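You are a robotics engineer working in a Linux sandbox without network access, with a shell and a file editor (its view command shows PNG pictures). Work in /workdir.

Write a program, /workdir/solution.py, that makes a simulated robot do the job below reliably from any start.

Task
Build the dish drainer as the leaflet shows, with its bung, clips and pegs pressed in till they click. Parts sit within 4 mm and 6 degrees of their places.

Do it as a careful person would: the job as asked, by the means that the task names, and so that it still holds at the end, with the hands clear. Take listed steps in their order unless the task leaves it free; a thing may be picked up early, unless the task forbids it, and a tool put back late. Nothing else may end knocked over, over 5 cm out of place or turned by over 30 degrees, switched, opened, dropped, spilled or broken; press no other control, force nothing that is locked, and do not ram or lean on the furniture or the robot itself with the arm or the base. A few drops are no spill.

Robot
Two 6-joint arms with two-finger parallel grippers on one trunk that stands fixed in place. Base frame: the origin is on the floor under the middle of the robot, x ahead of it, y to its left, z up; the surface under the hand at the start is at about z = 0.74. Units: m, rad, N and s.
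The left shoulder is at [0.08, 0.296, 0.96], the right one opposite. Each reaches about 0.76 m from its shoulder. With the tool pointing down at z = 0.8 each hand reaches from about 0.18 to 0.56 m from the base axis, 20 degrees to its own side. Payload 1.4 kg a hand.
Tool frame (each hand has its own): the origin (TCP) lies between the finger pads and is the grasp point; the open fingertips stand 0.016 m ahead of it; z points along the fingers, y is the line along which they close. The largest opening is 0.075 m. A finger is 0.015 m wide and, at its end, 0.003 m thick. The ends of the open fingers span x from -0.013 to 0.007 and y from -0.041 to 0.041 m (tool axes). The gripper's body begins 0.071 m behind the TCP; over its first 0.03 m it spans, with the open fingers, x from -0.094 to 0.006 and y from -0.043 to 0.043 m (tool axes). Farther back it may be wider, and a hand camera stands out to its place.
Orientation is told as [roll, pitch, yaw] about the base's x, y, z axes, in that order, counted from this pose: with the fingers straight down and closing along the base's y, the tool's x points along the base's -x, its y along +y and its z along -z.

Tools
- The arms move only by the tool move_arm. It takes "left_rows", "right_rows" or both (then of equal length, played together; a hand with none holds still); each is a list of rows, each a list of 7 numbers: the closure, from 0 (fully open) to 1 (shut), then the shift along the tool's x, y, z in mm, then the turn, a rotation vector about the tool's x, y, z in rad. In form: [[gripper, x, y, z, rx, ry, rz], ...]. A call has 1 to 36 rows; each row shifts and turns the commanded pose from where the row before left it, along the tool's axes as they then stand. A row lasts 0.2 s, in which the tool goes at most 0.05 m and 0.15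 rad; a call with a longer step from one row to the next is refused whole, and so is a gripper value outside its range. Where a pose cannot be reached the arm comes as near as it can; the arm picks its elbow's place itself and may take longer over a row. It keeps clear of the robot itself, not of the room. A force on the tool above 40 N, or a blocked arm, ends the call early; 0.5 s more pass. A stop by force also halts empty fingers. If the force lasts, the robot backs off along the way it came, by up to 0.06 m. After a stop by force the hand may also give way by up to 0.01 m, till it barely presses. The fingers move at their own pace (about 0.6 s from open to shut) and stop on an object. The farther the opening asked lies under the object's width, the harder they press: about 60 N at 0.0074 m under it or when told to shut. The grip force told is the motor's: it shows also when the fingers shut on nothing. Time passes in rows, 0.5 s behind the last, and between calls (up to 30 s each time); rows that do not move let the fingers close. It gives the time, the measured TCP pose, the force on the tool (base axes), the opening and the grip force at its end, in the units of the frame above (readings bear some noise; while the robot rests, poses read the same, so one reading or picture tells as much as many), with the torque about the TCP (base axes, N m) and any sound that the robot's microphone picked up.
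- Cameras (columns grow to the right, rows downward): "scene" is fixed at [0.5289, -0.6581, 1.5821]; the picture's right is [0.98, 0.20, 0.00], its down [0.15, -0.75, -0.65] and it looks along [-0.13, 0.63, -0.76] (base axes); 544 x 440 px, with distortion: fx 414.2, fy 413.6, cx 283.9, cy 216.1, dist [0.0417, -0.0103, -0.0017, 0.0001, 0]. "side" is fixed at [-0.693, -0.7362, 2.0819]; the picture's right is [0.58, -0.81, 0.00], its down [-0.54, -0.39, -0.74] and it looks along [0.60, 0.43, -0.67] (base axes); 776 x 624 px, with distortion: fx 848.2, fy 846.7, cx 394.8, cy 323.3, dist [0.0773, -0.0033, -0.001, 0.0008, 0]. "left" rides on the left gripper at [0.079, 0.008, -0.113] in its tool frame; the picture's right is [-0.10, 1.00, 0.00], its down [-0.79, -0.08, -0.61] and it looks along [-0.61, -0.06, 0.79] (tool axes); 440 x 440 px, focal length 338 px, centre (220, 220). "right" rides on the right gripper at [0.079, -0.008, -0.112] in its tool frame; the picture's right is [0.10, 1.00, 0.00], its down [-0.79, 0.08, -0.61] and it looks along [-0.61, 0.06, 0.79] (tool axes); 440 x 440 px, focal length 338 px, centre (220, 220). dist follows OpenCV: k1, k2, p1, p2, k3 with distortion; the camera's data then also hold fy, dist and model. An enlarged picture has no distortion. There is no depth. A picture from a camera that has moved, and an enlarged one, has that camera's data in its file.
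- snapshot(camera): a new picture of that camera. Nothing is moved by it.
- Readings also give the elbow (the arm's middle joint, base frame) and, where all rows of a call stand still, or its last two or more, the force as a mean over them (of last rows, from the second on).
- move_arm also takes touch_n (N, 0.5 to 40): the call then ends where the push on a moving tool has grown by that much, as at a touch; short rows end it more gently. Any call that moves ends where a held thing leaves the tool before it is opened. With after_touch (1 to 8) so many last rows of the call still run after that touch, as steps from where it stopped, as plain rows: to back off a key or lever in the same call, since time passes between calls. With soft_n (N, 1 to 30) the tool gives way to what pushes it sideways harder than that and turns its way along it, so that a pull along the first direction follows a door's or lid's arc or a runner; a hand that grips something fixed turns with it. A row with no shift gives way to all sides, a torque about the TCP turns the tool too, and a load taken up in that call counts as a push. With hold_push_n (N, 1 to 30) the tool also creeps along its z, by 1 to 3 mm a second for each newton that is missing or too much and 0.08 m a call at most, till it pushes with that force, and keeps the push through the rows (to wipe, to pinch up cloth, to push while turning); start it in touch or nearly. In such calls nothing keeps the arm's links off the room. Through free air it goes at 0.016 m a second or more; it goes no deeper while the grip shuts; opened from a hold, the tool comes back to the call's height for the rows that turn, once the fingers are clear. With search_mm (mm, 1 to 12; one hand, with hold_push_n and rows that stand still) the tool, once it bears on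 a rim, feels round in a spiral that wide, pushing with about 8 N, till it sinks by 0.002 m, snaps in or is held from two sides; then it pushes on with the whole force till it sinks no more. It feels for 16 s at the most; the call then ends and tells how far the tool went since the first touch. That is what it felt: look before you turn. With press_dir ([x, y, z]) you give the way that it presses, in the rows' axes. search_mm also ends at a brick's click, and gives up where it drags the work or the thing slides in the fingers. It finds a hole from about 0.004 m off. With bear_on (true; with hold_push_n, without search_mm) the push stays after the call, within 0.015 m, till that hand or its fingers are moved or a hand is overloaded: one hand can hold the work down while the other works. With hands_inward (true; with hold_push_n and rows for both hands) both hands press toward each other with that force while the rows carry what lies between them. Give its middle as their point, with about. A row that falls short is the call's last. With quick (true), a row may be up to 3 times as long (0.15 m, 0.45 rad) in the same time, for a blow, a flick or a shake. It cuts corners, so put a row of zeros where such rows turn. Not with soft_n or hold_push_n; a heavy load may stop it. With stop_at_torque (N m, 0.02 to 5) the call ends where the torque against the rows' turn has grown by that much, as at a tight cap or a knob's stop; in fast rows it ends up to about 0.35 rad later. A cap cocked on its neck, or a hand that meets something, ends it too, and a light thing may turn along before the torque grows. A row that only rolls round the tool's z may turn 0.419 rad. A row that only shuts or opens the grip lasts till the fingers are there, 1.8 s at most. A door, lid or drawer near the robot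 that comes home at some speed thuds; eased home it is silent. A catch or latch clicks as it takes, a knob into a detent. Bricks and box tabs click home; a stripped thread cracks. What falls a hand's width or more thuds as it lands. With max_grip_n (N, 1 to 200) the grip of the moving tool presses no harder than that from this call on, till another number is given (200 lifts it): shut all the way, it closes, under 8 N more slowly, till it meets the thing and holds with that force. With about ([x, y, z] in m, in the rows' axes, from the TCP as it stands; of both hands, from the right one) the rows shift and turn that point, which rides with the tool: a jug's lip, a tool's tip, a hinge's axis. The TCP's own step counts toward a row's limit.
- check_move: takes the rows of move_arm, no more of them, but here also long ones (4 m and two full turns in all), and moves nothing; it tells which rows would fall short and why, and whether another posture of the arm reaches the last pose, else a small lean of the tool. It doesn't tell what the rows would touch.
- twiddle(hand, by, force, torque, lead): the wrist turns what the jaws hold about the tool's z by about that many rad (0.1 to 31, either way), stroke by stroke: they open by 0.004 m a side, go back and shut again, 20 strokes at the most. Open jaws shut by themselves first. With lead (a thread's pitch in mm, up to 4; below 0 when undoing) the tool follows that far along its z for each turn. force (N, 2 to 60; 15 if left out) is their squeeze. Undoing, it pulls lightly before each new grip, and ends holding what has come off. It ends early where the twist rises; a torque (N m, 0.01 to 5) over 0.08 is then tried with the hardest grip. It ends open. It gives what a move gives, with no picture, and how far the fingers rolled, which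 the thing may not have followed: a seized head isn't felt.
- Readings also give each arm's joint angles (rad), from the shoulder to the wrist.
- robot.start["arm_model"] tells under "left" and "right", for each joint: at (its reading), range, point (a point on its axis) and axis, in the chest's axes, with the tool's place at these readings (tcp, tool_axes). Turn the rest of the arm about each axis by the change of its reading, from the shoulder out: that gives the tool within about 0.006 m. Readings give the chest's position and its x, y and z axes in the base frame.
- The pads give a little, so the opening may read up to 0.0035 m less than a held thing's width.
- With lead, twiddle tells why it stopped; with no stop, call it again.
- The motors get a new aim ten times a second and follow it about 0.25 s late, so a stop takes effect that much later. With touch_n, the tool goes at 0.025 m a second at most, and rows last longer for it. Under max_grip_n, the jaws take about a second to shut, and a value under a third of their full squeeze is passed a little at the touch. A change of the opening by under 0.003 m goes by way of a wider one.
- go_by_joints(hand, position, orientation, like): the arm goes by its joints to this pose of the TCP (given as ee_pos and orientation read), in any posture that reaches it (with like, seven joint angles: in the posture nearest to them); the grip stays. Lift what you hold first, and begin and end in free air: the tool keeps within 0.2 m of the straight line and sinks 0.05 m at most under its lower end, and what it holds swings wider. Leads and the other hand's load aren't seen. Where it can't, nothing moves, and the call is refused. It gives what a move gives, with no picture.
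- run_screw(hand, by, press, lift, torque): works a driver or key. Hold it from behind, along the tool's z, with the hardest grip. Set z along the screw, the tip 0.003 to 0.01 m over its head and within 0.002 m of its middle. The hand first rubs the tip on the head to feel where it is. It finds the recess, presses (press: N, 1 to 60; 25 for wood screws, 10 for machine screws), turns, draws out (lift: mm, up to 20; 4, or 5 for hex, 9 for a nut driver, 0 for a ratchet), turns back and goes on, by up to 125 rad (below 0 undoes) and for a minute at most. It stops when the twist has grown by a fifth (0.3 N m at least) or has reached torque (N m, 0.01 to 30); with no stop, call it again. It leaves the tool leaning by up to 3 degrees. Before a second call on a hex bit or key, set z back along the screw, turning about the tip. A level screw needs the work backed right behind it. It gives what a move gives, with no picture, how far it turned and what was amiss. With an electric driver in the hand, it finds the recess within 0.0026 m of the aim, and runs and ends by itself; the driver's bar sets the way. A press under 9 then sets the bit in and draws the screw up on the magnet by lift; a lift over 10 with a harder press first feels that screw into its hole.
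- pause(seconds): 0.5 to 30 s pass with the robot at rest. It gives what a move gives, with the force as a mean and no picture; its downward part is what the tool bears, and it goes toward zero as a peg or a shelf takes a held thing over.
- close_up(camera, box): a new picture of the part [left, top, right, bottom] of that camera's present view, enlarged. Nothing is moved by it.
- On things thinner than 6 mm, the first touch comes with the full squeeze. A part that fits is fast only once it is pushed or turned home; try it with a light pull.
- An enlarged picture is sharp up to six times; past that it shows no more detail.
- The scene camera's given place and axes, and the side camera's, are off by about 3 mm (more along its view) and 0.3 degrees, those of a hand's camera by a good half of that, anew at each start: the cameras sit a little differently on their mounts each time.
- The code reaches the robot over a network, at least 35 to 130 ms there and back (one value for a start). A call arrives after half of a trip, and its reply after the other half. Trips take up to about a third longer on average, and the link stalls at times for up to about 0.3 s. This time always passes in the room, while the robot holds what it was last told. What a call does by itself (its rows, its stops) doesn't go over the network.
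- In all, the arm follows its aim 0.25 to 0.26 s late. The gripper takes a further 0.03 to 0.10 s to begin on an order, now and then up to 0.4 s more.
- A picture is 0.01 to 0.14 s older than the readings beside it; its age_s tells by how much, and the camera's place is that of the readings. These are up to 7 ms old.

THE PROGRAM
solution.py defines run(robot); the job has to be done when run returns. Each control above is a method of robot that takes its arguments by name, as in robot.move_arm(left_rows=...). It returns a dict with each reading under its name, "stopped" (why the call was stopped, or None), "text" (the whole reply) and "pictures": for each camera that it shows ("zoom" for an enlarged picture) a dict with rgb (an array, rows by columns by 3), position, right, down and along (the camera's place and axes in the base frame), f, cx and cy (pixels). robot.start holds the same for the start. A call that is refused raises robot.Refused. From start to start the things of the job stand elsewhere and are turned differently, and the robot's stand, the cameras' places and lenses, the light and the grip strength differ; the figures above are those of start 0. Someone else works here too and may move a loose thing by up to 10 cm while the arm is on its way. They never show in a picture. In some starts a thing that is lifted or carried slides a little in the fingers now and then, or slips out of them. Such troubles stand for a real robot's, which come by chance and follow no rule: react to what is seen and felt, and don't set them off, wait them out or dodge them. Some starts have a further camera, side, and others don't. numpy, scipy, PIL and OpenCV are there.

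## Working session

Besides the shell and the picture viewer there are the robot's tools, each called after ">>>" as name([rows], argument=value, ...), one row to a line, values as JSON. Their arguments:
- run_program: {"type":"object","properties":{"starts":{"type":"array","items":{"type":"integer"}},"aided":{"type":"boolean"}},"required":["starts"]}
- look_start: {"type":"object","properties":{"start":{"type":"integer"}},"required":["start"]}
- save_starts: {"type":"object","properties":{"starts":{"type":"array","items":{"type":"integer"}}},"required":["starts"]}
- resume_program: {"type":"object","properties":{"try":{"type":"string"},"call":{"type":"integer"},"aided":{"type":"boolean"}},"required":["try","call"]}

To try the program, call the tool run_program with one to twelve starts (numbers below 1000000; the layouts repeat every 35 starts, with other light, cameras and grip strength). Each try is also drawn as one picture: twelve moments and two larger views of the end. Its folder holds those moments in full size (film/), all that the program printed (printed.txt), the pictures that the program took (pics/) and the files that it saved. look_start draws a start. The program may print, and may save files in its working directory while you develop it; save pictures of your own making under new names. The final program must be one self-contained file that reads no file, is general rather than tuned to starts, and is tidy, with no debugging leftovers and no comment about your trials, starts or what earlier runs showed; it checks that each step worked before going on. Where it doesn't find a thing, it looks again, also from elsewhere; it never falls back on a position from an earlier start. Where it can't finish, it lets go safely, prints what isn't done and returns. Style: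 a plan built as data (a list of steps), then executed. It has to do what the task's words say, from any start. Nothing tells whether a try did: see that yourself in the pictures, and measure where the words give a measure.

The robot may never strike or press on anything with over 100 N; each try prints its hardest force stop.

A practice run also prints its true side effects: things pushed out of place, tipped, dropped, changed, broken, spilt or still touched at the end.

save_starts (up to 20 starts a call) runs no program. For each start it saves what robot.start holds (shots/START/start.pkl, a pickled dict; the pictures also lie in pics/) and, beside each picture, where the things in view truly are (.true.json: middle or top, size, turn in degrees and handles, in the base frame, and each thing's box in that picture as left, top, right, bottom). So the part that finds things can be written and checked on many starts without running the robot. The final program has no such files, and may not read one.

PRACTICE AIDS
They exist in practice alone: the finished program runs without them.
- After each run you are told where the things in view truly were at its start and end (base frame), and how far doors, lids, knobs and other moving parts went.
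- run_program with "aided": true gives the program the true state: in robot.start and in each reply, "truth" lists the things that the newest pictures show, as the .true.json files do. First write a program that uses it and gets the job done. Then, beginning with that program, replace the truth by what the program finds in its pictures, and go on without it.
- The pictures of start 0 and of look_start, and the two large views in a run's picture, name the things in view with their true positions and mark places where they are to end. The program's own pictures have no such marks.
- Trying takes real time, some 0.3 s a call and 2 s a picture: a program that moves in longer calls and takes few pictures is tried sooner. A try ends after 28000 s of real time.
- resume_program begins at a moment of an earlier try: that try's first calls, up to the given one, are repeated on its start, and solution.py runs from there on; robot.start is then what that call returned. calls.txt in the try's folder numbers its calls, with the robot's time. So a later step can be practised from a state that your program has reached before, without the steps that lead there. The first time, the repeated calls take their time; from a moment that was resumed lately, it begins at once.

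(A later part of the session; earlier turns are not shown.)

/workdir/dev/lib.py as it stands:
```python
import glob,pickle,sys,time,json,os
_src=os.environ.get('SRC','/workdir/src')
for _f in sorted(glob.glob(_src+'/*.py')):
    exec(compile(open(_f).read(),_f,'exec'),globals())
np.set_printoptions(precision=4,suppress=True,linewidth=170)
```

```bash
cd /workdir && cat src/h_space.py src/i_survey.py src/j_grasp.py src/k_plan.py src/k_rmoves.py
```

```text
# ---------------------------------------------------------------- keeping clear

class Space:
    """What one arm has to keep clear of."""

    SPARE = np.array([0, 0, 4, 4, 0, 5, 5]) * MM  # beyond the fingers' clearance, for each piece of Arm.body
    TRANSIT = 22 * MM
    ALOFT = 0.115

    def __init__(self, cell, arm, ignoring=(), also=()):
        self.arm, self.floor = arm, cell.table.place[2, 3]
        other = cell.other(arm)
        scene = [(t.shape, t.place) for t in cell.things if t not in ignoring and t is not arm.held] + [*cell.room, *also]
        scene += other.body(other.hand.q, other.gap) if other not in ignoring else []
        self.points = np.vstack([apply(place, shape.skin) for shape, place in scene])

    def gaps(self, shape, places, within, tips=0.0):
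        """How near a shape comes to anything, at each of its poses."""
        corners = apply(places, shape.corners)
        lows, highs = corners.min(1), corners.max(1)
        out = np.minimum(within, (lows[:, 2] - self.floor + tips) * (1 + 2 * (tips > 0)))
        near = self.points[((self.points > lows.min(0) - within) & (self.points < highs.max(0) + within)).all(1)]
        for i, place in enumerate(places if len(near) else ()):
            mine = near[((near > lows[i] - within) & (near < highs[i] + within)).all(1)]
            if len(mine):
                out[i] = min(out[i], shape.distance((mine - place[:3, 3]) @ place[:3, :3], within).min())
        return out

    def clearance(self, postures, gap, within, load=None, least=-1.0, tips=0.0):
        """The same for the whole arm and a load (shape, pose in the tool's axes); gives up once under `least`."""
        body = self.arm.body(postures, gap)
        pieces = [(shape, places, spare) for (shape, places), spare in zip(body, self.SPARE)]
        del pieces[4]
        if load:
            pieces.insert(0, (load[0], body[2][1] @ load[1], 0))
        out = np.full(len(postures), within)
        for shape, places, spare in pieces:
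            out = np.minimum(out, self.gaps(shape, places, within + spare, tips * (shape in FINGERS.values())) - spare)
            if (out < least).any():
                break
        return out

    def upward(self, q, gap, load):
        """Postures from this one straight up, till the hand and its load are above whatever may lie about."""
        tool = self.arm.hand.pose_at(q)
        lowest = min(tool[2, 3] - 0.016, *(apply(tool @ load[1], load[0].corners)[:, 2] if load else [9]))
        postures = self.arm.straight(tool, shifted(tool, Z * max(0, self.floor + self.ALOFT - lowest)))[::3]
        if len(postures) < 2:
            return [q]
        postures = postures + q - postures[0]
        clear = self.clearance(postures, gap, self.TRANSIT, load)
        return list(postures[np.minimum.accumulate(clear >= clear[0] - MM)])

    def route(self, goal, gap, load=None):
        """Postures that lead the arm from where it is to a goal: up, across and down."""
        up, down = self.upward(self.arm.goal, gap, load), self.upward(goal, gap, load)[::-1]
        return up[1:] + self.across(up[-1], down[0], gap, load) + down[1:]

    def across(self, start, goal, gap, load):
        """Postures from one to another, rising as far as needed."""
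        kinematics = self.arm.kinematics
        ends = self.clearance(np.array([start, goal]), gap, self.TRANSIT, load)

        def raised(q, share):
            return q + share * np.array([0, 0.1 - q[1], 1.7 - q[2], 1.25 - q[3], np.pi / 2 - q[4], 0])

        def worst(way):
            legs = []
            for a, b in zip(way, way[1:]):
                tools = kinematics.forward(np.array([a, b]))
                count = (distance(*tools) + 0.12 * angle(*tools) + 0.1 * abs(b - a).max()) / (15 * MM)
                legs.append(np.linspace(a, b, int(count) + 2)[1:])
            postures = np.vstack(legs)
            tools = kinematics.forward(postures)
            need = np.full(len(tools), self.TRANSIT - MM)
            for end, clear in zip(kinematics.forward(np.array([start, goal])), ends):
                need = np.minimum(need, clear - 2 * MM + 0.15 * distance(tools, end))
            return (self.clearance(postures, gap, self.TRANSIT, load, need - 12 * MM) - need).min()

        shares = sorted(itertools.product((0, 0.2, 0.45, 0.7, 1), repeat=2), key=lambda s: sum(s) + max(s))
        tried = []
        for a, b in shares:
            way = [start, raised(start, a), raised(goal, b), goal]
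            tried.append((worst(way), way[1:]))
            if tried[-1][0] >= 0:
                break
        margin, way = max(tried, key=lambda t: t[0])
        if margin < -10 * MM:
            raise Trouble("no free way for the %s arm" % self.arm.name)
        return way

# ---------------------------------------------------------------- getting to know the workplace

def travel(cell, arm, goal):
    load = arm.held and (arm.held.shape, arm.held.local)
    if not arm.follow(Space(cell, arm).route(goal, arm.gap, load)):
        raise Trouble("the %s arm was stopped on its way" % arm.name)


def park(cell, arm, work=()):
    """Fold an arm back, away from some points, to where it hides least of the table from the scene camera."""
    lens = cell.cameras[0].lens
    spots = np.array([(x, y, TABLE_Z) for x in np.arange(0.2, 0.65, 0.04) for y in np.arange(-0.4, 0.55, 0.04)])
    pixels, back = lens.project(apply(inverse(lens.place), spots)), inverse(lens.place)
    postures = np.array([[arm.side * swivel * DEG, -0.55, 1.95, 1.35, np.pi / 2, 0] for swivel in (5, 30, 55, 80)])
    free = Space(cell, arm).clearance(postures, arm.OPEN, 0.04)
    costs = [(lens.cast([(shape, back @ place) for shape, place in arm.body(q, arm.OPEN)], pixels)[0] >= 0).sum()
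             + 4 * abs(q[0]) + 1e5 * (0.04 - clear) - 5 * np.allclose(q, arm.goal)
             + sum(500 * max(0, 0.36 - np.linalg.norm((arm.hand.pose_at(q)[:3, 3] - point)[:2])) for point in work)
             for q, clear in zip(postures, free)]
    goal = postures[np.argmin(costs)]
    if abs(goal - arm.goal).max() > 0.01:
        travel(cell, arm, goal)


def viewpoint(cell, arm, target, unlike=(), lowest=0.9):
    """A posture from which the hand's camera sees a point past the fingers, as unlike some others as may be."""
    count, mount = 600, arm.camera.local
    turn = Rotation.from_euler("zyx", cell.random.uniform(-1, 1, (count, 3)) * [2, 0.7, 0.7]).as_matrix() @ FINGERS_DOWN
    sight = mount[:3, 3] + (mount[:3, :3] @ unit(Z - 0.3 * Y)) * cell.random.uniform(0.24, 0.36, (count, 1))
    places = pose(target - (turn @ sight[..., None])[..., 0], turn)
    postures, room = arm.hand.joints_for(places)
    postures = postures[(room > 0.12) & (places[:, 2, 3] > lowest) & (places[:, 0, 3] > 0.28 - 0.1 * (target[0] < 0.35))]
    novelty = np.minimum.reduce([np.linalg.norm(postures - q, axis=1) for q in unlike] + [np.full(len(postures), 1.3)])
    space = Space(cell, arm)
    for q in postures[np.argsort(0.25 * np.linalg.norm(postures - arm.goal, axis=1) - novelty)][:60]:
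        if space.clearance(q[None], arm.gap, 0.05)[0] > 0.045:
            return q
    return None


def calibrate(cell, arm):
    """Look at the tray and its neighbours from several postures, to learn where the hand truly is."""
    used, successes = [], 0
    near = min((cell.holder, cell.cradle), key=lambda thing: np.linalg.norm(thing.middle - arm.kinematics.base))
    while successes < 5:
        if len(used) > 10:
            raise Trouble("the %s hand's camera does not make out the tray" % arm.name)
        thing = near if successes == 3 and len(used) < 6 and near.known else cell.tray
        q = viewpoint(cell, arm, thing.middle + Y * arm.side * 0.05 * (thing is cell.tray), used, 0.93 if successes < 2 else 0.87)
        used.append(arm.goal if q is None else q)
        if q is not None:
            travel(cell, arm, q)
            successes += len(cell.look(arm.camera, [thing], tries=8))
            if successes in (1, 4):
                cell.measure_fingers(arm)
                arm.set_gap(0.03)


def stocked(cell):
    """Where the holder and the cradle keep their parts: kind, fixture and pose on it."""
    return [*(("side", cell.holder, at_mm(0, y, BOARD)) for y in HOLDER_SLOTS),
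            *(("peg", cell.holder, at_mm(x, HOLDER_PEG_Y, BOARD)) for x in HOLDER_PEGS),
            ("divider", cell.holder, at_mm(*HOLDER_DIVIDER, BOARD)),
            *(("rod", cell.cradle, at_mm(x, 0, CRADLE_ROD_Z)) for x in range(-120, 121, 40))]


def check_stock(cell, camera):
    """See which of the fixtures' places hold their part."""
    for fixture in (cell.holder, cell.cradle):
        view = camera.shoot(np.vstack([fixture.corners + Z * rise for rise in (0, 0.08)])) if fixture.known else None
        if not view or not cell.measure(camera, view, fixture):
            continue
        for name, owner, local in stocked(cell):
            kind = KINDS[name]
            taken = any(t.known and distance(t.place, fixture.place @ local) < 0.025 for t in cell.stock[name])
            if owner is fixture and cell.missing(kind) and not taken:
                thing = cell.missing(kind)[0]
                thing.reset(fixture, local, spread(np.array([0.8, 6 if name == "rod" else 0.8, 0.5]), np.array([1, 1, 0.5])))
                thing.known = cell.measure(camera, view, thing)


def zones(cell, middle, size):
    return np.clip(middle[:2] + np.array([[-1], [1]]) * size / 2, cell.extent[0] - 0.04, cell.extent[1] + 0.04)


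def search_all(cell, names, spots, size):
    """Look for what is missing with the fixed cameras, then from close by with the hands' cameras."""
    kinds = [KINDS[name] for name in names]
    for camera in cell.cameras:
        for spot in spots:
            cell.find(camera, kinds, zones(cell, spot, size))
    for spot in spots:
        for step in ((-0.1, 0, 0), (0.1, 0, 0)):
            if not any(map(cell.missing, kinds)):
                return
            target = spot + step
            arm = min(cell.arms, key=lambda a: np.linalg.norm(target - a.kinematics.base))
            park(cell, cell.other(arm))
            q = viewpoint(cell, arm, target)
            if q is not None:
                travel(cell, arm, q)
                cell.find(arm.camera, kinds, zones(cell, target, np.minimum(size, 0.6)))


def survey(cell):
    for arm in cell.arms:
        park(cell, arm)
    search_all(cell, ("tray", "leaflet", "holder", "cradle"), [np.array([0.5, 0.05, TABLE_Z])], np.array([0.8, 1.4]))
    if not cell.tray.known:
        raise Trouble("the tray is nowhere to be seen")
    for camera in cell.cameras:
        cell.look(camera, [cell.tray])
        check_stock(cell, camera)
    for arm in cell.arms:
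        calibrate(cell, arm)
        park(cell, arm)
    search_all(cell, ("pot", "bung", "handle clip", "long clip", "rod"),
               [cell.tray.middle + (x, y, 0) for x, y in ((-0.12, 0), (0, -0.36), (-0.02, 0.36))], np.array([0.66, 0.52]))

# ---------------------------------------------------------------- choosing how to take hold

@dataclass
class Hold:
    arm: Arm
    grip: Grip
    twin: np.ndarray
    aloft: bool
    opening: float = 0.0
    cost: float = 0.0

    def tool(self, place, back=0.0):
        """The tool's pose for a thing at this pose, or some way back along the open fingers' way in."""
        tool = place @ self.twin @ self.grip.place
        return shifted(tool, -back * self.way(tool)) if back else tool

    def way(self, tool):
        return tool[:3, 2] if self.aloft else unit(-Z + tool[:3, 1] * tool[2, 1])


class Access:
    """The ways in which one arm can hold a kind of thing at one pose, and come and go."""

    HOVER = 45 * MM

    def __init__(self, space, kind, place, grips=None, aloft=False, seat=False):
        self.slanted = [nudged(shifted(place, Z * kind.sunk), twist) for _, twist in kind.slants()] * (seat and kind.straddles)
        self.space, self.kind, self.place, self.grips, self.aloft = space, kind, place, grips or kind.grips, aloft
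        self.tools = place @ kind.twins @ np.array([grip.place for grip in self.grips])[:, None]
        self.rise, tools = 0.0 if aloft else max(kind.sunk + 20 * MM, self.HOVER), self.tools.reshape(-1, 4, 4)
        usable = (tools[:, 2, 2] < -0.2) & (abs(tools[:, 2, 1]) < 0.85)
        room = np.zeros(len(tools))
        if usable.any():
            room[usable] = np.minimum(*(space.arm.hand.joints_for(shifted(tools[usable], Z * z))[1] for z in (-5 * MM, self.rise)))
        costs = 1.5 * (1 + tools[:, 2, 2]) + 3 * tools[:, 2, 1] ** 2 + (0.2 / np.maximum(room, 0.01)) ** 2
        sight = unit((inverse(tools @ space.arm.camera.local) @ place @ np.r_[Z * kind.sunk, 1])[:, :3])
        costs += (np.maximum(np.arccos(sight[:, 2]) - 25 * DEG, 0) / (11 * DEG)) ** 2 * (not aloft)
        self.costs = np.where(room > 0.07, costs, np.inf).reshape(len(self.grips), -1)
        self.bounds, self.holds = self.costs.min(1), {}

    def hold(self, g):
        """The cheapest hold with one of the grips that keeps clear of everything, or None."""
        if g not in self.holds:
            best = None
            for t in np.argsort(self.costs[g])[:14]:
                if self.costs[g, t] + 0.3 < (best.cost if best else np.inf):
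                    best = min(filter(None, (self.check(g, t), best)), key=lambda hold: hold.cost, default=None)
            self.holds[g], self.bounds[g] = best, best.cost if best else np.inf
        return self.holds[g]

    def check(self, g, t, space=None, least=2 * MM):
        hold, space = Hold(self.space.arm, self.grips[g], self.kind.twins[t], self.aloft), space or self.space
        tools = [hold.tool(self.place, back) for back in (0, 12 * MM, 28 * MM, self.HOVER)]
        postures, room = hold.arm.hand.joints_for(np.array(tools + [shifted(tools[0], Z * self.rise)]))
        found, shut = [], 1.0
        if self.slanted:
            tilted, spare = hold.arm.hand.joints_for(hold.tool(np.array(self.slanted)))
            room, shut = np.r_[room, spare + 0.02], space.clearance(tilted, hold.grip.width, 10 * MM).min()
        for spare in (10 * MM, 5.5 * MM) if room.min() > 0.05 else ():
            opening = hold.grip.width + 2 * spare
            clear = space.clearance(postures, opening, least + 10 * MM, least=least, tips=1.5 * MM).min()
            clear = min(clear, shut) - least + 2 * MM
            if clear > 2 * MM:
                found.append(replace(hold, opening=opening, cost=self.costs[g, t] + (3 * MM / clear) ** 2 + (2.5 * MM / spare) ** 2))
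            if clear > 7 * MM or clear < -6 * MM:
                break
        return min(found, key=lambda hold: hold.cost, default=None)


def cheapest(*accesses, under=np.inf):
    """One grip that suits all these accesses: its cost and the hold for each, or None."""
    own, best = np.array([grip.cost for grip in accesses[0].grips]), None
    for g in np.argsort(own + sum(access.bounds for access in accesses)):
        holds = [access.hold(g) for access in accesses if own[g] + sum(a.bounds[g] for a in accesses) + 0.3 < under]
        if len(holds) == len(accesses) and all(holds) and own[g] + sum(hold.cost for hold in holds) < under:
            under = own[g] + sum(hold.cost for hold in holds)
            best = (under, *holds)
    return best

# ---------------------------------------------------------------- the plan

@dataclass(eq=False)
class Step:
    part: str
    seat: np.ndarray  # where the part belongs, in the axes of what carries it
    hosts: tuple = ()  # the steps whose parts carry it; without any, the tray does
    clicks: bool = False
    thing: Thing = None
    on_table: bool = False  # for a part that is only set down for the other hand

    @property
    def depth(self):
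        return 0.0 if self.on_table else KINDS[self.part].sunk

    def carriers(self, cell):
        return [cell.table] if self.on_table else [step.thing for step in self.hosts] or [cell.tray]

    def place(self, cell):
        places = [thing.place @ self.seat for thing in self.carriers(cell)]
        if len(places) == 1:
            return places[0]
        along = unit(places[1][:3, 3] - places[0][:3, 3])
        across = unit(np.cross(along, Z))
        return pose((places[0][:3, 3] + places[1][:3, 3]) / 2, np.c_[across, along, np.cross(across, along)])


def leaflet():
    """The steps in the order that the leaflet shows."""
    sides = tuple(Step("side", at_mm(0, y, FLOOR)) for y in (-SLOT_Y, SLOT_Y))
    pot = Step("pot", at_mm(0, POCKET_Y, FLOOR))
    return [
        Step("bung", at_mm(DRAIN_X, 0, FLOOR), clicks=True),
        *sides[::-1],
        *(Step("rod", at_mm(x, 0, LOW_BED + 5), sides) for x in LOW_NOTCHES),
        *(Step("long clip", at_mm(np.mean(LOW_NOTCHES), 0, LOW_TOP - CLIP_LEG), (side,), clicks=True) for side in sides),
        *(Step("rod", at_mm(x, 0, HIGH_BED + 5), sides) for x in HIGH_NOTCHES),
        *(Step("handle clip", at_mm(np.mean(HIGH_NOTCHES), 0, HIGH_TOP - CLIP_LEG), (side,), clicks=True) for side in sides),
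        *(Step("peg", at_mm(x, SOCKET_Y, FLOOR), clicks=True) for x in SOCKET_XS),
        pot,
        Step("divider", at_mm(0, 0, 3), (pot,)),
    ]

# ---------------------------------------------------------------- choosing the next move for a step

@dataclass
class Move:
    cost: float
    thing: Thing
    take: Hold
    goal: Step
    meeting: tuple = ()  # where the part changes hands on the way: its pose, the giver's hold and the taker's


class Planner:
    """Finds the easiest way to get one of a step's parts to its seat: with one hand, or else with both in turn."""

    EASY = 4.5

    def __init__(self, cell, step, later):
        self.cell, self.step, self.later, self.kind = cell, step, later, KINDS[step.part]
        self.spaces = {arm: Space(cell, arm, [cell.other(arm)]) for arm in cell.arms}
        self.seat = {arm: Access(self.spaces[arm], self.kind, step.place(cell), seat=True) for arm in cell.arms}
        self.sources = [(thing, arm, Access(self.spaces[arm], self.kind, thing.place))
                        for thing in cell.stock[step.part] if thing.known and not thing.fitted for arm in cell.arms]
        self.sources.sort(key=lambda source: source[2].bounds.min())
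        self.best = None

    @property
    def bound(self):
        return self.best.cost if self.best else 40.0

    def move(self):
        for thing, arm, here in self.sources:
            found = cheapest(here, self.seat[arm], under=self.bound)
            if found:
                self.best = Move(found[0], thing, found[1], self.step)
        for way, effort in ((self.set_down, 2.5), (self.hand_over, 4.0)):
            for thing, arm, here in self.sources:
                ends = [cheapest(access) for access in (here, self.seat[self.cell.other(arm)])] if self.bound > self.EASY else [None]
                if all(ends) and effort + ends[0][0] + ends[1][0] + 1 < self.bound:
                    way(thing, arm, here, effort)
        return self.best

    def resting_places(self, thing):
        """Where a part may wait: in the seat of a later step if it cannot stand, else on a free patch of the table."""
        if not self.kind.stands:
            return [replace(step) for step in self.later if step.part == self.step.part and not step.clicks]
        shape, table = self.kind.shape, self.cell.table.place
        spots = [level(x, y, self.kind.standing, yaw) for x in np.arange(self.cell.extent[0, 0] + 0.06, 0.56, 0.035)
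                 for y in np.arange(-0.25, 0.3, 0.035) for yaw in np.arange(0, 360 / len(self.kind.twins), 45) * DEG]
        places = table @ np.array(spots)
        gaps = Space(self.cell, self.cell.arms[0], [thing, *self.cell.arms]).gaps(shape, places, 0.05, tips=1.0)
        on_table = apply(places, shape.frame)[..., 0].min(1) > self.cell.extent[0, 0] + 0.03
        far = np.max([np.linalg.norm(places[:, :3, 3] - arm.kinematics.base, axis=1) for arm in self.cell.arms], 0)
        order = np.argsort(np.maximum(far, 0.47) - 4 * gaps)
        return [Step(self.step.part, spots[i], on_table=True) for i in order if gaps[i] > 0.015 and on_table[i]][:10]

    def set_down(self, thing, arm, here, effort):
        other = self.cell.other(arm)
        for stop in self.resting_places(thing):
            first = cheapest(here, Access(self.spaces[arm], self.kind, stop.place(self.cell)), under=self.bound - effort - 1.5)
            second = first and cheapest(Access(self.spaces[other], self.kind, stop.place(self.cell)), self.seat[other],
                                        under=self.bound - effort - first[0])
            if second:
                self.best = Move(effort + first[0] + second[0], thing, first[1], stop)

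    def hand_over(self, thing, arm, here, effort):
        other, kind, grips = self.cell.other(arm), self.kind, self.kind.grips
        there, own = self.seat[other], np.array([grip.cost for grip in grips])
        for access in (here, there):
            for g in np.flatnonzero(np.isfinite(access.bounds)):
                access.hold(g)
        stations = [level(x, y, 0.95, yaw) for x in (0.3, 0.38) for y in (-0.06, 0.06) for yaw in np.arange(0, 360, 30) * DEG]
        meetings = [[Access(self.spaces[a], kind, place, aloft=True) for a in (arm, other)] for place in stations]
        costs = np.array([(own + here.bounds + give.bounds / 2)[:, None] + own + there.bounds + take.bounds / 2 for give, take in meetings])
        crowded, tried = {}, 0
        for index in np.argsort(costs, axis=None):
            m, g, h = np.unravel_index(index, costs.shape)
            if effort + costs[m, g, h] + 0.5 > self.bound or tried > 150:
                break
            give, take = meetings[m]
            s, t = give.costs[g].argmin(), take.costs[h].argmin()
            if (g, s, h, t) not in crowded:
                crowded[g, s, h, t] = grippers_meet(kind.twins[s] @ grips[g].place, kind.twins[t] @ grips[h].place, grips[g].width, grips[h].width)
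            if crowded[g, s, h, t]:
                continue
            tried += 1
            bodies = [a.body(a.hand.joints_for(tool)[0], grips[i].width) for a, tool, i in ((arm, give.tools[g, s], g), (other, take.tools[h, t], h))]
            holds = [access.check(i, j, Space(self.cell, a, self.cell.arms, body), 7 * MM)
                     for access, i, j, a, body in ((give, g, s, arm, bodies[1]), (take, h, t, other, bodies[0]))]
            cost = all(holds) and effort + own[g] + own[h] + here.bounds[g] + there.bounds[h] + (holds[0].cost + holds[1].cost) / 2
            if cost and cost < self.bound:
                self.best = Move(cost, thing, here.hold(g), self.step, (stations[m], *holds))


def grippers_meet(first, second, *widths):
    """Whether two grippers at these poses would be too close to each other."""
    points = np.vstack([apply(place, shape.skin[::6]) for shape, place in Arm.gripper(second, widths[1])])
    return any(shape.distance(apply(inverse(place), points), 0.01).min() < 8 * MM for shape, place in Arm.gripper(first, widths[0]))
```

```bash
cd /workdir && cat dev/devrun.py dev/log.sh dev/show.py dev/ed.py dev/cmp.py dev/refit.py; ls runs | tail -30; cat src/d_wfind.py
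```

```text
import lib
from lib import *
from models import draw
import traceback,io
from PIL import Image
G=lib.__dict__
STATE=dict(n=0,calls=0,truth={},fits=[],verb=True)
def tag(thing): return thing.kind.name.replace(' ','_')+str(STATE['cell'].stock[thing.kind.name].index(thing))
def say(*a): print('[%d]'%STATE['calls'],*a,file=STATE['log'],flush=True)
G['say']=say; G['tag']=tag; G['print']=say
def tw(d): return '%s %s'%((d[:3]*1e3).round(1),(d[3:]/DEG).round(1))
G['tw']=tw
class Spy:
    def __init__(s,robot): s._r=robot; s.start=robot.start; s.Refused=robot.Refused
    def __getattr__(s,name):
        f=getattr(s._r,name)
        def call(**k):
            r=f(**k); STATE['calls']+=1
            if r.get('truth'): STATE['truth']=r['truth']
            if name=='move_arm':
                odd=[l for l in r['text'].split('\n') if l and not l.startswith(('left_','right_','chest','clock')) and 'joints allow' not in l]
                if odd: say('   >>',[o.replace('the force on the tool changed by as much as was asked; the commanded pose now lies on the row\'s line, as far along as the tool got','touch') for o in odd])
            return r
        return call
_fit=Cell.fit
def fit(self,camera,view,thing,*a,**k):
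    rel,cov=self.belief.doubt(thing,camera); f=_fit(self,camera,view,thing,*a,**k); STATE['n']+=1; n=STATE['n']
    d=difference(rel,f.place)
    say('  fit',n,camera.name,tag(thing),'%.2f'%f.score,f.count,'sur %.1f'%f.surprise,tw(d))
    oth=[(s.__dict__.setdefault('label',None),p) for s,p in self.backdrop(camera,thing)]
    if not hasattr(view,'id'):
        view.id='%s/v/%04d.jpg'%(os.getcwd(),n); view.id='v/%04d.png'%n; Image.fromarray(np.clip(view.image,0,255).astype('uint8')).save(view.id,compress_level=1); view.id=n
    STATE['fits'].append(dict(n=n,call=STATE['calls'],view=view.id,f=view.f,centre=view.centre,cam=camera.name,camplace=camera.place,kind=thing.kind.name,tag=tag(thing),rel=rel,cov=cov,place=f.place,score=f.score,others=oth,held=isinstance(thing.parent,Hand),fitted=thing.fitted))
    return f
Cell.fit=fit
_like=Cell.likeness
def like(self,*a):
    r=_like(self,*a); say('     likeness %.2f'%r); return r
Cell.likeness=like
for _k,_v in list(G.items()):
    if isinstance(_v,Shape): _v.label=_k
for _s in (-1,1): FINGERS[_s].label=_s
class P(pickle.Pickler):
    def persistent_id(s,o):
        if isinstance(o,Spy): return ('robot',0)
        if isinstance(o,Kind): return ('kind',o.name)
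        if isinstance(o,Shape) and getattr(o,'label',None) is not None: return ('shape',o.label)
class U(pickle.Unpickler):
    def persistent_load(s,i):
        return STATE.get('robot') if i[0]=='robot' else KINDS[i[1]] if i[0]=='kind' else FINGERS[i[1]] if i[1] in (-1,1) else G[i[1]]
def checkpoint(cell,note=''):
    P(open('ck%04d.pkl'%STATE['calls'],'wb')).dump((cell,STATE['n'])); say('CHECKPOINT',note)
G['checkpoint']=checkpoint
def restore(run,call):
    d=sorted(glob.glob('/workdir/runs/%s*'%run))[-1]
    cell,STATE['n']=U(open(d+'/ck%04d.pkl'%call,'rb')).load(); STATE['calls']=call; STATE['cell']=cell
    for t in cell.things: t.shape=t.kind.shape
    for a in cell.arms: a.__dict__.setdefault('clicked',False)
    for a,b in zip(getattr(cell,'plan',()),leaflet()): a.seat=b.seat
    return cell
def report(cell):
    for t in cell.things:
        say(tag(t),(t.middle*1e3).round(1),'yaw %.1f'%(heading(t.place)/DEG),'tilt %.1f'%(np.arccos(min(1,t.place[2,2]))/DEG))
    say('missing',[tag(t) for g in cell.stock.values() for t in g if not t.known])
def plan(cell):
    if not hasattr(cell,'plan'): cell.plan=leaflet()
    return cell.plan
def wrap(body=None,resume=None):
    if body is None: return lambda b: wrap(b,resume)
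    def run(robot):
        os.makedirs('v',exist_ok=True); STATE['log']=open('log.txt','w'); t0=time.time()
        STATE['robot']=Spy(robot)
        cell=STATE['cell']=restore(*resume) if resume else Cell(STATE['robot'])
        try: body(cell)
        except Exception: traceback.print_exc(-2,file=STATE['log']); print(traceback.format_exc().split('\n')[-2])
        pickle.dump(STATE['fits'],open('fits.pkl','wb'))
        pickle.dump(dict(things=[(t.kind.name,t.place) for t in cell.things],room=[p for s,p in cell.room],
            hands=[(a.hand.errors,a.hand.foot.local) for a in cell.arms]),open('cell.pkl','wb'))
        checkpoint(cell,'end')
        say('real time %.0f cpu %.0f'%(time.time()-t0,time.process_time()))
    return run
#!/bin/bash
# log.sh [run] [f]: log without fits (f: with poor fits)
d=$(ls -d /workdir/runs/${1}* | tail -1); echo $d
awk -v F="$2" '!($2=="fit" && (F=="" || $7==0 || ($6>0.5 && $9<3))) && $2!="likeness" && $0!~/~~~|\^\^|lined up/' $d/log.txt | sed -e 's/  */ /g; s/\[ /[/g; s/ \]/]/g; s/\. / /g; s/\.\]/]/g; s/-0\([] ]\)/0\1/g' | cut -c1-170
"""show.py RUN cols scale n n n : overlays of logged fits"""
from lib import *
from models import draw,save
from PIL import Image
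import lib
def rundir(r): return sorted(glob.glob('/workdir/runs/%s*'%(r if r!='last' else '')))[-1]
def load(d): return {f['n']:f for f in pickle.load(open(d+'/fits.pkl','rb'))}
def viewof(d,f): return View(np.array(Image.open(d+'/v/%04d.png'%f['view'])).astype(np.float32),f['f'],f['centre'],f['camplace'])
def others(f): return [(FINGERS[l] if l in(-1,1) else lib.__dict__[l],p) for l,p in f['others'] if l is not None]
if __name__=='__main__':
    d=rundir(sys.argv[1]); F=load(d); ims=[]; sc=float(sys.argv[3])
    for n in sys.argv[4:]:
        f=F[int(n.rstrip('r'))]; v=viewof(d,f); sh=KINDS[f['kind']].shape
        img=cv2.resize((255*(v.image/255)**.75).astype('uint8'),None,fx=sc,fy=sc,interpolation=cv2.INTER_AREA if sc<1 else cv2.INTER_CUBIC)
        if not n.endswith('r'): draw(v,[(sh,f['place'])]+others(f),img=img,scale=sc,most=700)
        cv2.putText(img,'%s %s %.2f'%(n,f['tag'],f['score']),(4,14),0,.45,(255,255,0)); ims.append(img)
    save(ims,int(sys.argv[2]))
def rep(f,*pairs):
    f='/workdir/'+f; s=open(f).read()
    for a,b in zip(pairs[::2],pairs[1::2]):
        assert s.count(a)==1,(f,s.count(a),a)
        s=s.replace(a,b)
    open(f,'w').write(s)
def between(f,a,b,new):
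    f='/workdir/'+f; s=open(f).read(); i=s.index(a); j=s.index(b,i+1) if b else len(s)
    open(f,'w').write(s[:i]+new+s[j:])
from tr import *
M={'rack side':'side','rack rod':'rod','cutlery pot':'pot','pot divider':'divider','drain bung':'bung','long clip':'long clip','handle clip':'handle clip'}
for d in sorted(glob.glob('/workdir/runs/*'))[-int(sys.argv[1]):]:
    n=int(d.split('start')[-1])%35; C=pickle.load(open(d+'/cell.pkl','rb')); T=truth(n)
    E=[(k,apply(p,KINDS[k].shape.middle[None])[0]) for k,p in C['things'] if k in M.values()]
    D=[]
    for k,p in E:
        c=[t[3] for t in T if M[t[0]]==k]
        D.append(min((p-x for x in c),key=np.linalg.norm) if c else np.zeros(3))
    m=np.median(D,0); L=open(d+'/log.txt').read().strip().split('\n')
    print(d[-12:],'gauge',(m*1e3).round(1),'odd',[(k,((x-m)*1e3).round().tolist()) for (k,p),x in zip(E,D) if np.linalg.norm(x-m)>.004],[l for l in L if 'missing' in l],L[-1])
from show import *
from models import *
def gather(kind,runs,N,least=.55,cams=None,test=lambda f:True):
    c=[]
    for r in runs:
        d=rundir(r); c+=[(d,f) for f in load(d).values() if f['kind']==kind and f['score']>least and (not cams or f['cam'] in cams) and test(f)]
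    keep=[]
    while c and len(keep)<N:   # far-apart views
        def nov(f): return min([np.linalg.norm(inverse(f['place'])[:3,3]-inverse(g['place'])[:3,3])+.05*abs(np.log(f['f']/g['f'])) for _,g in keep]+[.2])+.1*f['score']
        i=int(np.argmax([nov(f) for _,f in c])); keep.append(c.pop(i))
    return [dict(view=viewof(d,f),place=f['place'],others=others(f),prior=spread(1.5,1),f=f) for d,f in keep]
001_start0
003_start0
004_start0
005_start0
006_start0
007_start0
008_start0
009_start0
010_start1
010_start10
010_start4
010_start6
011_start0
011_start10
011_start3
012_start0
013_start0
014_start0
015_start0
016_start0
017_start0
018_start0
019_start0

# ---------------------------------------------------------------- looking for things by colour and silhouette

def colour_maps(view):
    """For each material, how well each pixel suits it (0 to 1), judged against the table's colour."""
    logs = np.log(cv2.GaussianBlur(view.image, (0, 0), 0.9) + 8)

    def features(colour):
        red, green, blue = np.moveaxis(colour, -1, 0)
        return green - (red + blue) / 2, red - blue, (red + green + blue) / 3

    def above(value, limit, width):
        return (0.5 + 0.5 * np.tanh((value - limit) / width)).astype(np.float32)

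    tint, warmth, light = features(logs)
    greenish = (tint > 0.07) & (abs(warmth - 0.1) < 0.22) & (light > 3.8)
    table = np.median(logs[greenish], 0) if greenish.mean() > 0.02 else np.median(light) + np.array([0.01, 0.07, -0.08])
    tint, warmth, light = features(logs - table)
    blue = above(-warmth, 0.4, 0.12)
    green = above(tint - 0.16 * np.maximum(warmth - 0.05, 0), -0.06, 0.025) * (1 - blue)
    green *= above(light, -1.0, 0.15)
    black = above(-light, 0.15, 0.15) * above(-warmth, -0.25, 0.08) * (1 - blue) * (1 - green)
    wood = above(warmth, 0.2, 0.07) * (1 - green)
    grey = (1 - green) * (1 - blue) * above(-warmth, -0.3, 0.08)
    return {"table": green, "blue": blue, "black": black, "wood": wood, "steel": grey,
            "brown": wood * above(-light, 0.3, 0.25), "plastic": grey * above(light, -0.7, 0.2)}


def silhouette(scene, to_pixels, size, material=None):
    """The pixels that a scene of (shape, pose) covers; `to_pixels` projects points."""
    mask = np.zeros(size[::-1], np.uint8)
    for shape, place in scene:
        for solid in (solid for solid in shape.solids if material in (None, solid.material)):
            spots = to_pixels(apply(place, solid.corners))
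            hull = cv2.convexHull(np.rint(np.clip(spots - 0.5, -2e4, 2e4) * 8).astype(np.int32))
            cv2.fillConvexPoly(mask, hull, 1, shift=3)
    return mask


class Search:
    """A picture laid flat on a level plane, in which a shape's silhouette is sought."""

    def __init__(self, view, suits, middle, half, height, step):
        """`suits` runs from -1 (not its colour) through 0 (hidden) to 1."""
        self.eye, self.height, self.step = view.place[:3, 3], height, step
        self.corner, self.size = np.array(middle[:2]) - half, np.rint(2 * np.ones(2) * half / step).astype(int)
        cells = np.stack(np.meshgrid(*map(np.arange, self.size)), -1) + 0.5
        points = np.dstack([self.corner + cells * step, np.full(self.size[::-1], height)])
        spots = (view.project(apply(inverse(view.place), points)) - 0.5).astype(np.float32)
        self.flat = cv2.remap(suits, spots[..., 0], spots[..., 1], cv2.INTER_LINEAR, borderValue=0)

    def _to_cells(self, points):
        share = (self.eye[2] - self.height) / np.maximum(self.eye[2] - points[:, 2:], 0.02)
        return (self.eye[:2] + (points[:, :2] - self.eye[:2]) * share - self.corner) / self.step

    def best(self, shape, places, reach, rim):
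        """Slide each pose by up to `reach` each way; gives the best (score, pose) of each, a perfect score being 1."""
        slide, ring = int(reach / self.step) + 1, max(2, round(rim / self.step))
        found = []
        for place in places:
            spots = self._to_cells(apply(place, shape.corners))
            low = np.floor(spots.min(0)).astype(int) - ring - 1
            size = np.ceil(spots.max(0)).astype(int) + ring + 1 - low
            if size.max() > 400:
                continue
            patch = cv2.getRectSubPix(self.flat, tuple((size + 2 * slide).tolist()), tuple(low + (size - 1) / 2))
            inside = silhouette([(shape, place)], lambda points: self._to_cells(points) - low, size)
            around = cv2.dilate(inside, np.ones((2 * ring + 1,) * 2)) - inside
            pattern = (0.6 * inside / inside.sum() - 0.4 * around / around.sum()).astype(np.float32)
            _, score, _, at = cv2.minMaxLoc(cv2.matchTemplate(patch, pattern, cv2.TM_CCORR))
            found.append((score, shifted(place, np.r_[(np.array(at) - slide) * self.step, 0])))
        return found

    def spots(self, pitch, least_area):
        """Middles of the squares that hold enough of the colour."""
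        cells = max(1, round(pitch / self.step))
        area = cv2.boxFilter((self.flat > 0.2).astype(np.float32), -1, (cells * 3 // 2,) * 2, normalize=False)
        rows, columns = np.nonzero(area[cells // 2::cells, cells // 2::cells] * self.step ** 2 > least_area)
        return self.corner + (np.c_[columns, rows] * cells + cells // 2) * self.step
```

```bash
cd /workdir && cat src/d_vision.py | sed -n 1,231p; dev/log.sh 019 | grep -v "at grip\|closed gap\|in hand" | tail -48
```

```text
# ---------------------------------------------------------------- seeing known shapes in a picture

class View:
    """A picture without distortion, and the pinhole camera that took it."""

    def __init__(self, image, f, centre, place):
        self.image, self.f, self.centre, self.place = image, f, np.array(centre, float), place
        self.size = np.array(image.shape[1::-1])

    @classmethod
    def of(cls, picture):
        image, f, centre = picture["rgb"].astype(np.float32), picture["f"], (picture["cx"], picture["cy"])
        if "dist" in picture:
            lens = np.array([[f, 0, centre[0] - 0.5], [0, picture.get("fy", f), centre[1] - 0.5], [0, 0, 1]])
            plain = lens.copy()
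            plain[1, 1] = f
            image = cv2.undistort(image, lens, np.array(picture["dist"], float), None, plain)
        axes = rot(rotvec(np.c_[picture["right"], picture["down"], picture["along"]]))
        return cls(image, f, centre, pose(picture["position"], axes))

    def shrunk(self, times):
        if times == 1:
            return self
        width, height = self.size // times
        image = cv2.resize(self.image[:height * times, :width * times], (width, height), interpolation=cv2.INTER_AREA)
        return View(image, self.f / times, self.centre / times, self.place)

    def project(self, points):
        """Pixels of points given in the camera's axes."""
        return points[..., :2] / np.maximum(points[..., 2:], 1e-3) * self.f + self.centre

    def rays(self, pixels):
        return np.c_[(pixels - self.centre) / self.f, np.ones(len(pixels))]

    def holds(self, pixels, margin=0):
        return ((pixels > margin) & (pixels < self.size - margin)).all(-1)

    def cast(self, scene, pixels):
        """What pixels would show of a scene of (shape, pose in the camera's axes): index, depth and normal, colour."""
        rays = self.rays(pixels)
        index, depth = np.full(len(rays), -1), np.full(len(rays), 9.0)
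        normal, colour = np.zeros((len(rays), 3)), np.full((len(rays), 3), 80.0)

        def covered(corners, among):
            if corners[:, 2].min() < 0.005:
                return among[:len(among) * (corners[:, 2].max() > 0)]
            spots, mine = self.project(corners), pixels[among]
            return among[((mine >= spots.min(0) - 0.01) & (mine <= spots.max(0) + 0.01)).all(1)]

        for number, (shape, place) in enumerate(scene):
            near = covered(apply(place, shape.frame), np.arange(len(rays)))
            for solid in shape.solids if len(near) else ():
                mine = covered(apply(place, solid.corners), near)
                if not len(mine):
                    continue
                normals = solid.planes[:, :3] @ place[:3, :3].T
                slope = rays[mine] @ normals.T
                meet = (normals @ place[:3, 3] - solid.planes[:, 3]) / np.where(slope == 0, 1e-12, slope)
                entries = np.where(slope < 0, meet, -np.inf)
                enter, leave = entries.max(1), np.where(slope >= 0, meet, np.inf).min(1)
                hit = (enter < leave) & (enter > 0) & (enter < depth[mine])
                mine = mine[hit]
                index[mine], depth[mine], colour[mine] = number, enter[hit], solid.colour
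                normal[mine] = normals[entries[hit].argmax(1)]
        return index, depth, normal, colour

    def sample(self, pixels):
        spots = (pixels - 0.5).astype(np.float32)
        return cv2.remap(self.image, spots[..., 0], spots[..., 1], cv2.INTER_LINEAR, borderMode=cv2.BORDER_REPLICATE)


class Outline:
    """Points along the visible edges of a scene's first shape, and the contrast to be expected across each."""

    def __init__(self, view, scene, most=500):
        shape, place = scene[0]
        corners = apply(place, shape.corners)
        a, b = corners[shape.ends[:, 0]], corners[shape.ends[:, 1]]
        facing = (shape.faces @ place[:3, :3].T * a[:, None]).sum(2) < 0
        drawn = np.flatnonzero(((facing[:, 0] != facing[:, 1]) | (facing.all(1) & shape.sharp))
                               & (np.minimum(a[:, 2], b[:, 2]) > 0.02))
        lengths = np.linalg.norm(view.project(a[drawn]) - view.project(b[drawn]), axis=1)
        marks = np.r_[0, np.cumsum(lengths)]
        along = np.interp(np.arange(0.5, marks[-1], max(1.5, marks[-1] / 30000)), marks, np.arange(len(marks)))
        edge, share = drawn[along.astype(int)], (along % 1)[:, None]
        points = a[edge] + share * (b - a)[edge]
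        keep = np.flatnonzero(view.holds(view.project(points), 3))
        keep = keep[::max(1, len(keep) // (2 * most))]
        edge, share, points = edge[keep], share[keep], points[keep]
        pixels = view.project(points)
        across = unit(view.project(points + 1e-4 * unit(b - a)[edge]) - pixels)[:, ::-1] * [1, -1]

        probes = pixels + np.array([0, -1.2, 1.2, -4, 4])[:, None, None] * across
        index, depth, normal, colour = (v.reshape(5, len(pixels), *v.shape[1:])
                                        for v in view.cast(scene, probes.reshape(-1, 2)))
        nearer = points[:, 2] - depth
        hidden = (nearer[0] > 0.6 * MM) | ((index[1:] != 0) & (nearer[1:] > 4 * MM)).any(0)
        off_plane = ((view.rays(probes[1]) * depth[1, :, None] - view.rays(probes[2]) * depth[2, :, None])
                     * normal[1]).sum(1)
        alike = (colour[1] == colour[2]).all(1)
        smooth = alike & ((normal[1] * normal[2]).sum(1) > 0.8) & (abs(off_plane) < 1.5 * MM)
        shade = 0.62 + 0.38 * np.clip(normal @ view.place[2, :3], -0.3, 1)
        shade *= np.where(nearer < -3 * MM, 0.88, 1)
        lit = colour * shade[..., None]
        contrast = np.linalg.norm(lit[2] - lit[1], axis=1) / (np.linalg.norm(lit[2] + lit[1], axis=1) / 2 + 40)
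        shiny = (colour[1:3] == COLOURS["steel"]).all(2).any(0) & (colour[1:3].min((0, 2)) > 50)
        tint = unit(lit[2]) - unit(lit[1])
        tinted = shiny & (np.linalg.norm(tint, axis=1) > 0.08)
        contrast[shiny] = np.maximum(contrast[shiny], 0.3)
        keep = np.flatnonzero(~hidden & ~smooth & (contrast > 0.03))
        keep = keep[np.linspace(0, len(keep) - 1, min(len(keep), most)).astype(int)]

        self.view, self.count = view, len(keep)
        self.edge, self.share, self.points = edge[keep], share[keep], points[keep]
        self.pixels, self.across = pixels[keep], across[keep]
        self.change = np.where(tinted[:, None], 2 * unit(tint), unit(lit[2] - lit[1]))[keep]
        self.doubt = np.where(shiny, 0.3, np.where(alike | (contrast < 0.2), 0.5, 0.12))[keep]
        self.weight = np.clip(contrast[keep] / 0.4, 0.25, 1) * np.where(alike[keep], 0.6, 1)
        self.own = apply(inverse(place), self.points)
        z = self.points[:, 2:]
        self.pull = np.c_[self.across, -(self.across * self.points[:, :2] / z).sum(1)] * view.f / z @ place[:3, :3]
        self.jacobian = np.c_[self.pull, np.cross(self.own, self.pull)]

    def search(self, reach):
        """Look across each point for edges: their strength (0 to 1) and exact offset, for each pixel of offset."""
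        offsets = np.arange(-reach - 2, reach + 3)
        line = self.pixels[:, None] + offsets[:, None] * self.across[:, None]
        beside = self.across[:, None, ::-1] * [1, -1]
        profile = sum(self.view.sample(line + k * beside) for k in (-1.5, 0, 1.5)) / 3
        slope = (profile[:, 2:] - profile[:, :-2]) / 2
        doubt = self.doubt[:, None]
        steep = np.maximum((slope * self.change[:, None]).sum(2), 0) * (1 - doubt)
        steep += np.linalg.norm(slope, axis=2) * doubt
        before, here, after = steep[:, :-2], steep[:, 1:-1], steep[:, 2:]
        peak = (here > before) & (here >= after) & self.view.holds(line[:, 2:-2], 2)
        sharp = np.maximum(here - 1.0, 0) / (np.linalg.norm(profile[:, 2:-2], axis=2) + 50)
        self.strength = np.where(peak, sharp ** 2 / (sharp ** 2 + 0.025 ** 2) * (0.7 + 0.3 * np.tanh(sharp * 6)), 0)
        self.offset = offsets[2:-2] + np.where(peak, (after - before) / np.maximum(4 * here - 2 * (before + after), 1e-6), 0)
        self.reach = reach

    def support(self, blur):
        """For each point and pixel of offset, how well an edge nearby would agree."""
        steps = np.arange(-self.reach, self.reach + 1)
        out = np.zeros_like(self.strength)
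        for k in range(-int(2.5 * blur), int(2.5 * blur) + 1):
            gap = np.roll(self.offset, k, 1) - steps
            out = np.maximum(out, np.roll(self.strength, k, 1) * np.exp(-0.5 * (gap / blur) ** 2))
        return np.pad(out * self.weight[:, None] / self.weight.sum(), ((0, 0), (1, 1)))

    def match(self, moved, blur):
        """Each point's best edge near where it has moved: its offset, and its weight from 0 to 1."""
        agree = self.strength * np.exp(-0.5 * ((self.offset - moved[:, None]) / blur) ** 2)
        best = np.arange(self.count), agree.argmax(1)
        return self.offset[best], agree[best]


class Fit:
    """Where a scene's first shape is in a picture, starting from its expected pose and that pose's covariance."""

    REACH = 12

    def __init__(self, view, scene, covariance):
        self.shape, self.expected = scene[0]
        self.place, self.others = self.expected, scene[1:]
        self.prior = np.linalg.inv(covariance + spread(0.05, 0.03))
        self.random = np.random.default_rng(0)
        self.score, self.count, self.surprise = 0.0, 0, 0.0
        edges = self._outline(view)
        if edges is None:
            return
        blur = np.sqrt(np.percentile((edges.jacobian @ covariance * edges.jacobian).sum(1), 80))
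        extent = np.ptp(edges.pixels, axis=0).max()
        times = 1
        while 2.5 * blur > self.REACH * times and extent > 50 * times and times < 8:
            times *= 2
        reach = int(np.clip(3 * blur / times, 6, 2 * self.REACH))
        open_range = covariance + spread(0.05, 0.03)
        while times >= 1:
            small = view.shrunk(times)
            for coarse in (True, True, False)[0 if reach > 8 else 1:]:
                edges = self._outline(small, 250 if coarse else 500)
                if edges is None:
                    break
                edges.search(reach if coarse else 4)
                self._settle(edges, self._explore(edges, open_range) if coarse else np.zeros(6))
            else:
                loose = edges.jacobian.T @ edges.jacobian / edges.count / 1.5 ** 2
                open_range, reach = np.linalg.inv(self.prior + loose), 8
            times //= 2
        if edges is None:
            self.score, self.count = 0.0, 0
        off = difference(self.expected, self.place)
        self.surprise = np.sqrt(off @ self.prior @ off)

    def _outline(self, view, most=120):
        edges = Outline(view, [(self.shape, self.place)] + self.others, most)
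        return edges if edges.count >= 15 else None

    def _explore(self, edges, covariance):
        """Cross-entropy search for the twist that puts most edge points on edges."""
        off = difference(self.expected, self.place)
        mean, best = np.zeros(6), np.zeros(6)
        covariance = covariance * 1.5
        rows = np.arange(edges.count) * (2 * edges.reach + 3) + edges.reach + 1
        for blur, draws in ((2.5, 1500), (2.0, 700), (1.5, 400), (1.2, 400), (1.0, 300)):
            twists = mean + self.random.standard_normal((draws, 6)) @ np.linalg.cholesky(covariance).T
            twists[0], twists[1] = best, 0
            moved = np.clip(np.rint(twists @ edges.jacobian.T), -edges.reach - 1, edges.reach + 1).astype(int)
            score = edges.support(blur).ravel()[rows + moved].sum(1)
            score -= 0.004 * ((twists + off) @ self.prior * (twists + off)).sum(1)
            elite = twists[np.argsort(-score)[:25]]
            best, mean = elite[0], elite[:8].mean(0)
            covariance = np.cov(elite.T) + 0.08 * covariance
        return best

    def _settle(self, edges, twist):
        """Weighted least squares; neighbouring points err together, so all of them count as a few dozen."""
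        off = difference(self.expected, self.place)
        model_error = 0.3 * MM * edges.view.f / np.median(edges.points[:, 2])
        worth = min(40 / edges.weight.sum(), 0.3) / (0.5 ** 2 + model_error ** 2)
        for blur in (2.0, 1.5, 1.2, 1.0, 1.0, 1.0):
            offset, agree = edges.match(edges.jacobian @ twist, blur)
            weighted = edges.jacobian.T * agree * edges.weight * worth
            self.information = weighted @ edges.jacobian
            twist = np.linalg.solve(self.information + self.prior, weighted @ offset - self.prior @ off)
        self.gradient = weighted @ (offset - edges.jacobian @ twist)
        self.place = nudged(self.place, twist)
        self.score, self.count = agree @ edges.weight / edges.weight.sum(), edges.count
        self.centre = edges.own.mean(0)

[376] line up [-0.9 0.2 20.2] [0.4 -0.2 0.2] F [0.1 0 0.3]
[378] down [-0.8 -1.7 -1.4] [0.4 0.1 0.1] F [1.1 -0.9 4.7]
[383] left [0.1 -1.1 0.6] [0.3 0 0.1] F [4.9 -3.7 -0.5]
[383] CHECKPOINT done
[383] ===== rod5 left cost 1.5 [0 0 1] lean 15 
[400] line up [-1.2 -1.8 18.8] [-0.1 0.2 0.2] F [-3.6 2.5 -1.3]
[403] line up [0.4 -1.3 20.9] [-0.1 -0.2 -0.1] F [0.4 -0.2 -0.8]
[406] line up [-0.7 -1.4 19.4] [-0.2 0.1 0.1] F [-0.4 0.1 0.6]
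[409] line up [0.3 0 20.6] [0 -0.1 -0.1] F [1.1 0.5 0.3]
[411] down [-0.1 0.3 -2.2] [0.1 0 0] F [-5.4 2.7 3.6]
[416] left [-0.1 -0.4 0.1] [0.2 0 -0.1] F [-1.3 0.5 -2.4]
[416] CHECKPOINT done
[416] ===== rod6 left cost 4.0 [0 -40 1] lean 15 
[433] line up [-1.3 -0.5 17.5] [-0.2 0.4 0.2] F [1.6 0.2 -0.2]
[436] line up [-0.4 -0.4 20] [-0.1 0.1 0.2] F [-2.2 1.8 -0.9]
[438] down [-0.5 0.2 -1.6] [0.1 0.1 0.2] F [-5 4.5 1.6]
[443] left [-0.5 -0.7 0] [0.1 0 0] F [-0.9 0.3 -0.1]
[443] CHECKPOINT done
[443] ===== handle_clip0 right cost 1.4 [-12 0 19] lean 30 
[459] line up [1.3 -5.3 14.6] [12.3 0.4 -0.1] F [-1.6 -0.6 0.5]
[462] line up [-0.1 -1.3 16.8] [12.2 -0.4 0.2] F [0 -0.3 1.1]
[464] rest [-0.5 0.1 7.9] [12 -0.1 0.1] F [-0.5 -0.4 4.2]
[465] drawn [-2.1 7.8 5.9] [12.9 0.3 0.5] F [-1.3 -3.3 1.2]
[466] righted [-1.4 7 0.9] [0.8 0.4 0.5] F [-1.9 -3.2 0.5]
[467] >> ['heard: snap']
[467] down [-0.6 0.8 -0.6] [-0.3 0.2 0.2] F [-0.2 -1.8 4.3]
[472] left [-0.5 1.3 -0.1] [-0.3 0.7 0.1] F [-0.6 0.6 -0.3]
[472] CHECKPOINT done
[472] ===== handle_clip1 left cost 1.1 [0 0 18] lean 20 
[488] line up [1.8 3.8 16.1] [-11.9 -0.4 -0.1] F [-0.5 -0.5 -0.3]
[491] line up [1.2 3.2 18.5] [-11.9 -0.3 0.1] F [0.4 -1.6 1.4]
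[494] line up [-0.3 1.3 13.9] [-11.9 -0.1 0] F [-1.7 0 0.2]
[496] rest [-0.2 1.3 7.1] [-11.9 0.3 0.2] F [-1.4 -0.1 1.4]
[497] drawn [-2 -6 5.5] [-12.8 0.6 -0.1] F [2.9 2.4 1.8]
[498] righted [-1.3 -5.7 0.3] [-0.7 0.4 -0.3] F [-2 1.7 -0.2]
[499] down [-0.2 -1.5 -1.3] [-0.3 0.2 0.2] F [-1.2 1.3 4.1]
[500] >> ['heard: snap']
[500] push 8 [-0.6 0.5 -2.6] [0.3 0.3 0.1] F [1.3 0.3 6.7]
[501] >> ['heard: pop']
[505] left [-0.4 4.7 -1.5] [1.5 0.6 0.3] F [-0.1 1 -1.1]
Traceback (most recent call last):
 File "solution.py", line 9, in run
 for i,step in enumerate(PL): carry_out(cell,step,PL[i+1:])
 File "/workdir/src/l_hands.py", line 195, in carry_out
 raise Trouble("not seated")
lib.Trouble: not seated
[505] CHECKPOINT end
[505] real time 471 cpu 28
```

```bash
cd /workdir && ls runs/019_start0 | head -30; sed -n '495,506p' runs/019_start0/calls.txt | cut -c1-400; grep -n "^\[50[0-5]\]" runs/019_start0/log.txt | cut -c1-200 | head -30
```

```text
calls.txt
cell.pkl
ck0340.pkl
ck0354.pkl
ck0367.pkl
ck0383.pkl
ck0397.pkl
ck0416.pkl
ck0430.pkl
ck0443.pkl
ck0456.pkl
ck0472.pkl
ck0485.pkl
ck0505.pkl
film
film.png
fits.pkl
log.txt
pics
printed.txt
solution.py
v
495 776.4 s move_arm
496 777.6 s move_arm
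497 779.2 s move_arm
498 781.0 s move_arm
499 782.6 s move_arm
500 783.8 s move_arm
501 785.2 s move_arm
502 786.6 s move_arm
503 788.8 s move_arm
504 788.9 s close_up
505 789.3 s close_up
285:[500]    >> ['heard: snap']
286:[500] push 8 [-0.6  0.5 -2.6] [0.3 0.3 0.1] F [1.3 0.3 6.7]
287:[501]    >> ['heard: pop']
288:[504]   fit 654 left tray0 0.80 500 sur 0.3 [ 0.2 -0.3 -0. ] [-0. -0. -0.]
289:[504]   fit 655 left side1 0.28 168 sur 3.7 [ 0.1 -0.2  0.3] [-0.5  0.1 -0.1]
290:[504]   fit 656 left handle_clip1 0.86 500 sur 1.3 [ 0.7  1.3 -0.8] [-0.5  1.4 -0.1]
291:[505]   fit 657 scene tray0 0.77 269 sur 0.4 [-0.  0.  0.] [0. 0. 0.]
292:[505]   fit 658 scene side1 0.75 142 sur 0.7 [-0.  0.  0.] [-0. -0. -0.]
293:[505]   fit 659 scene handle_clip1 0.55 500 sur 2.4 [-1.   0.2  1.4] [ 0.4 -0.3 -0. ]
294:[505]   fit 660 scene handle_clip1 0.72 500 sur 1.0 [-0.9  3.5 -0.8] [ 2.1 -0.8  0.4]
295:[505] left [-0.4  4.7 -1.5] [1.5 0.6 0.3] F [-0.1  1.  -1.1]
303:[505] CHECKPOINT end
304:[505] real time 471 cpu 28
```

```bash
cd /workdir && python dev/show.py 019 3 0.8 656r 656 660 >/dev/null; ls runs/019_start0/film; cat runs/019_start0/printed.txt | tail -5
```

```text
00_453s.png
01_481s.png
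02_506s.png
03_533s.png
04_569s.png
05_601s.png
06_601s.png
07_633s.png
08_672s.png
09_709s.png
10_751s.png
11_789s.png
lib.Trouble: not seated
```

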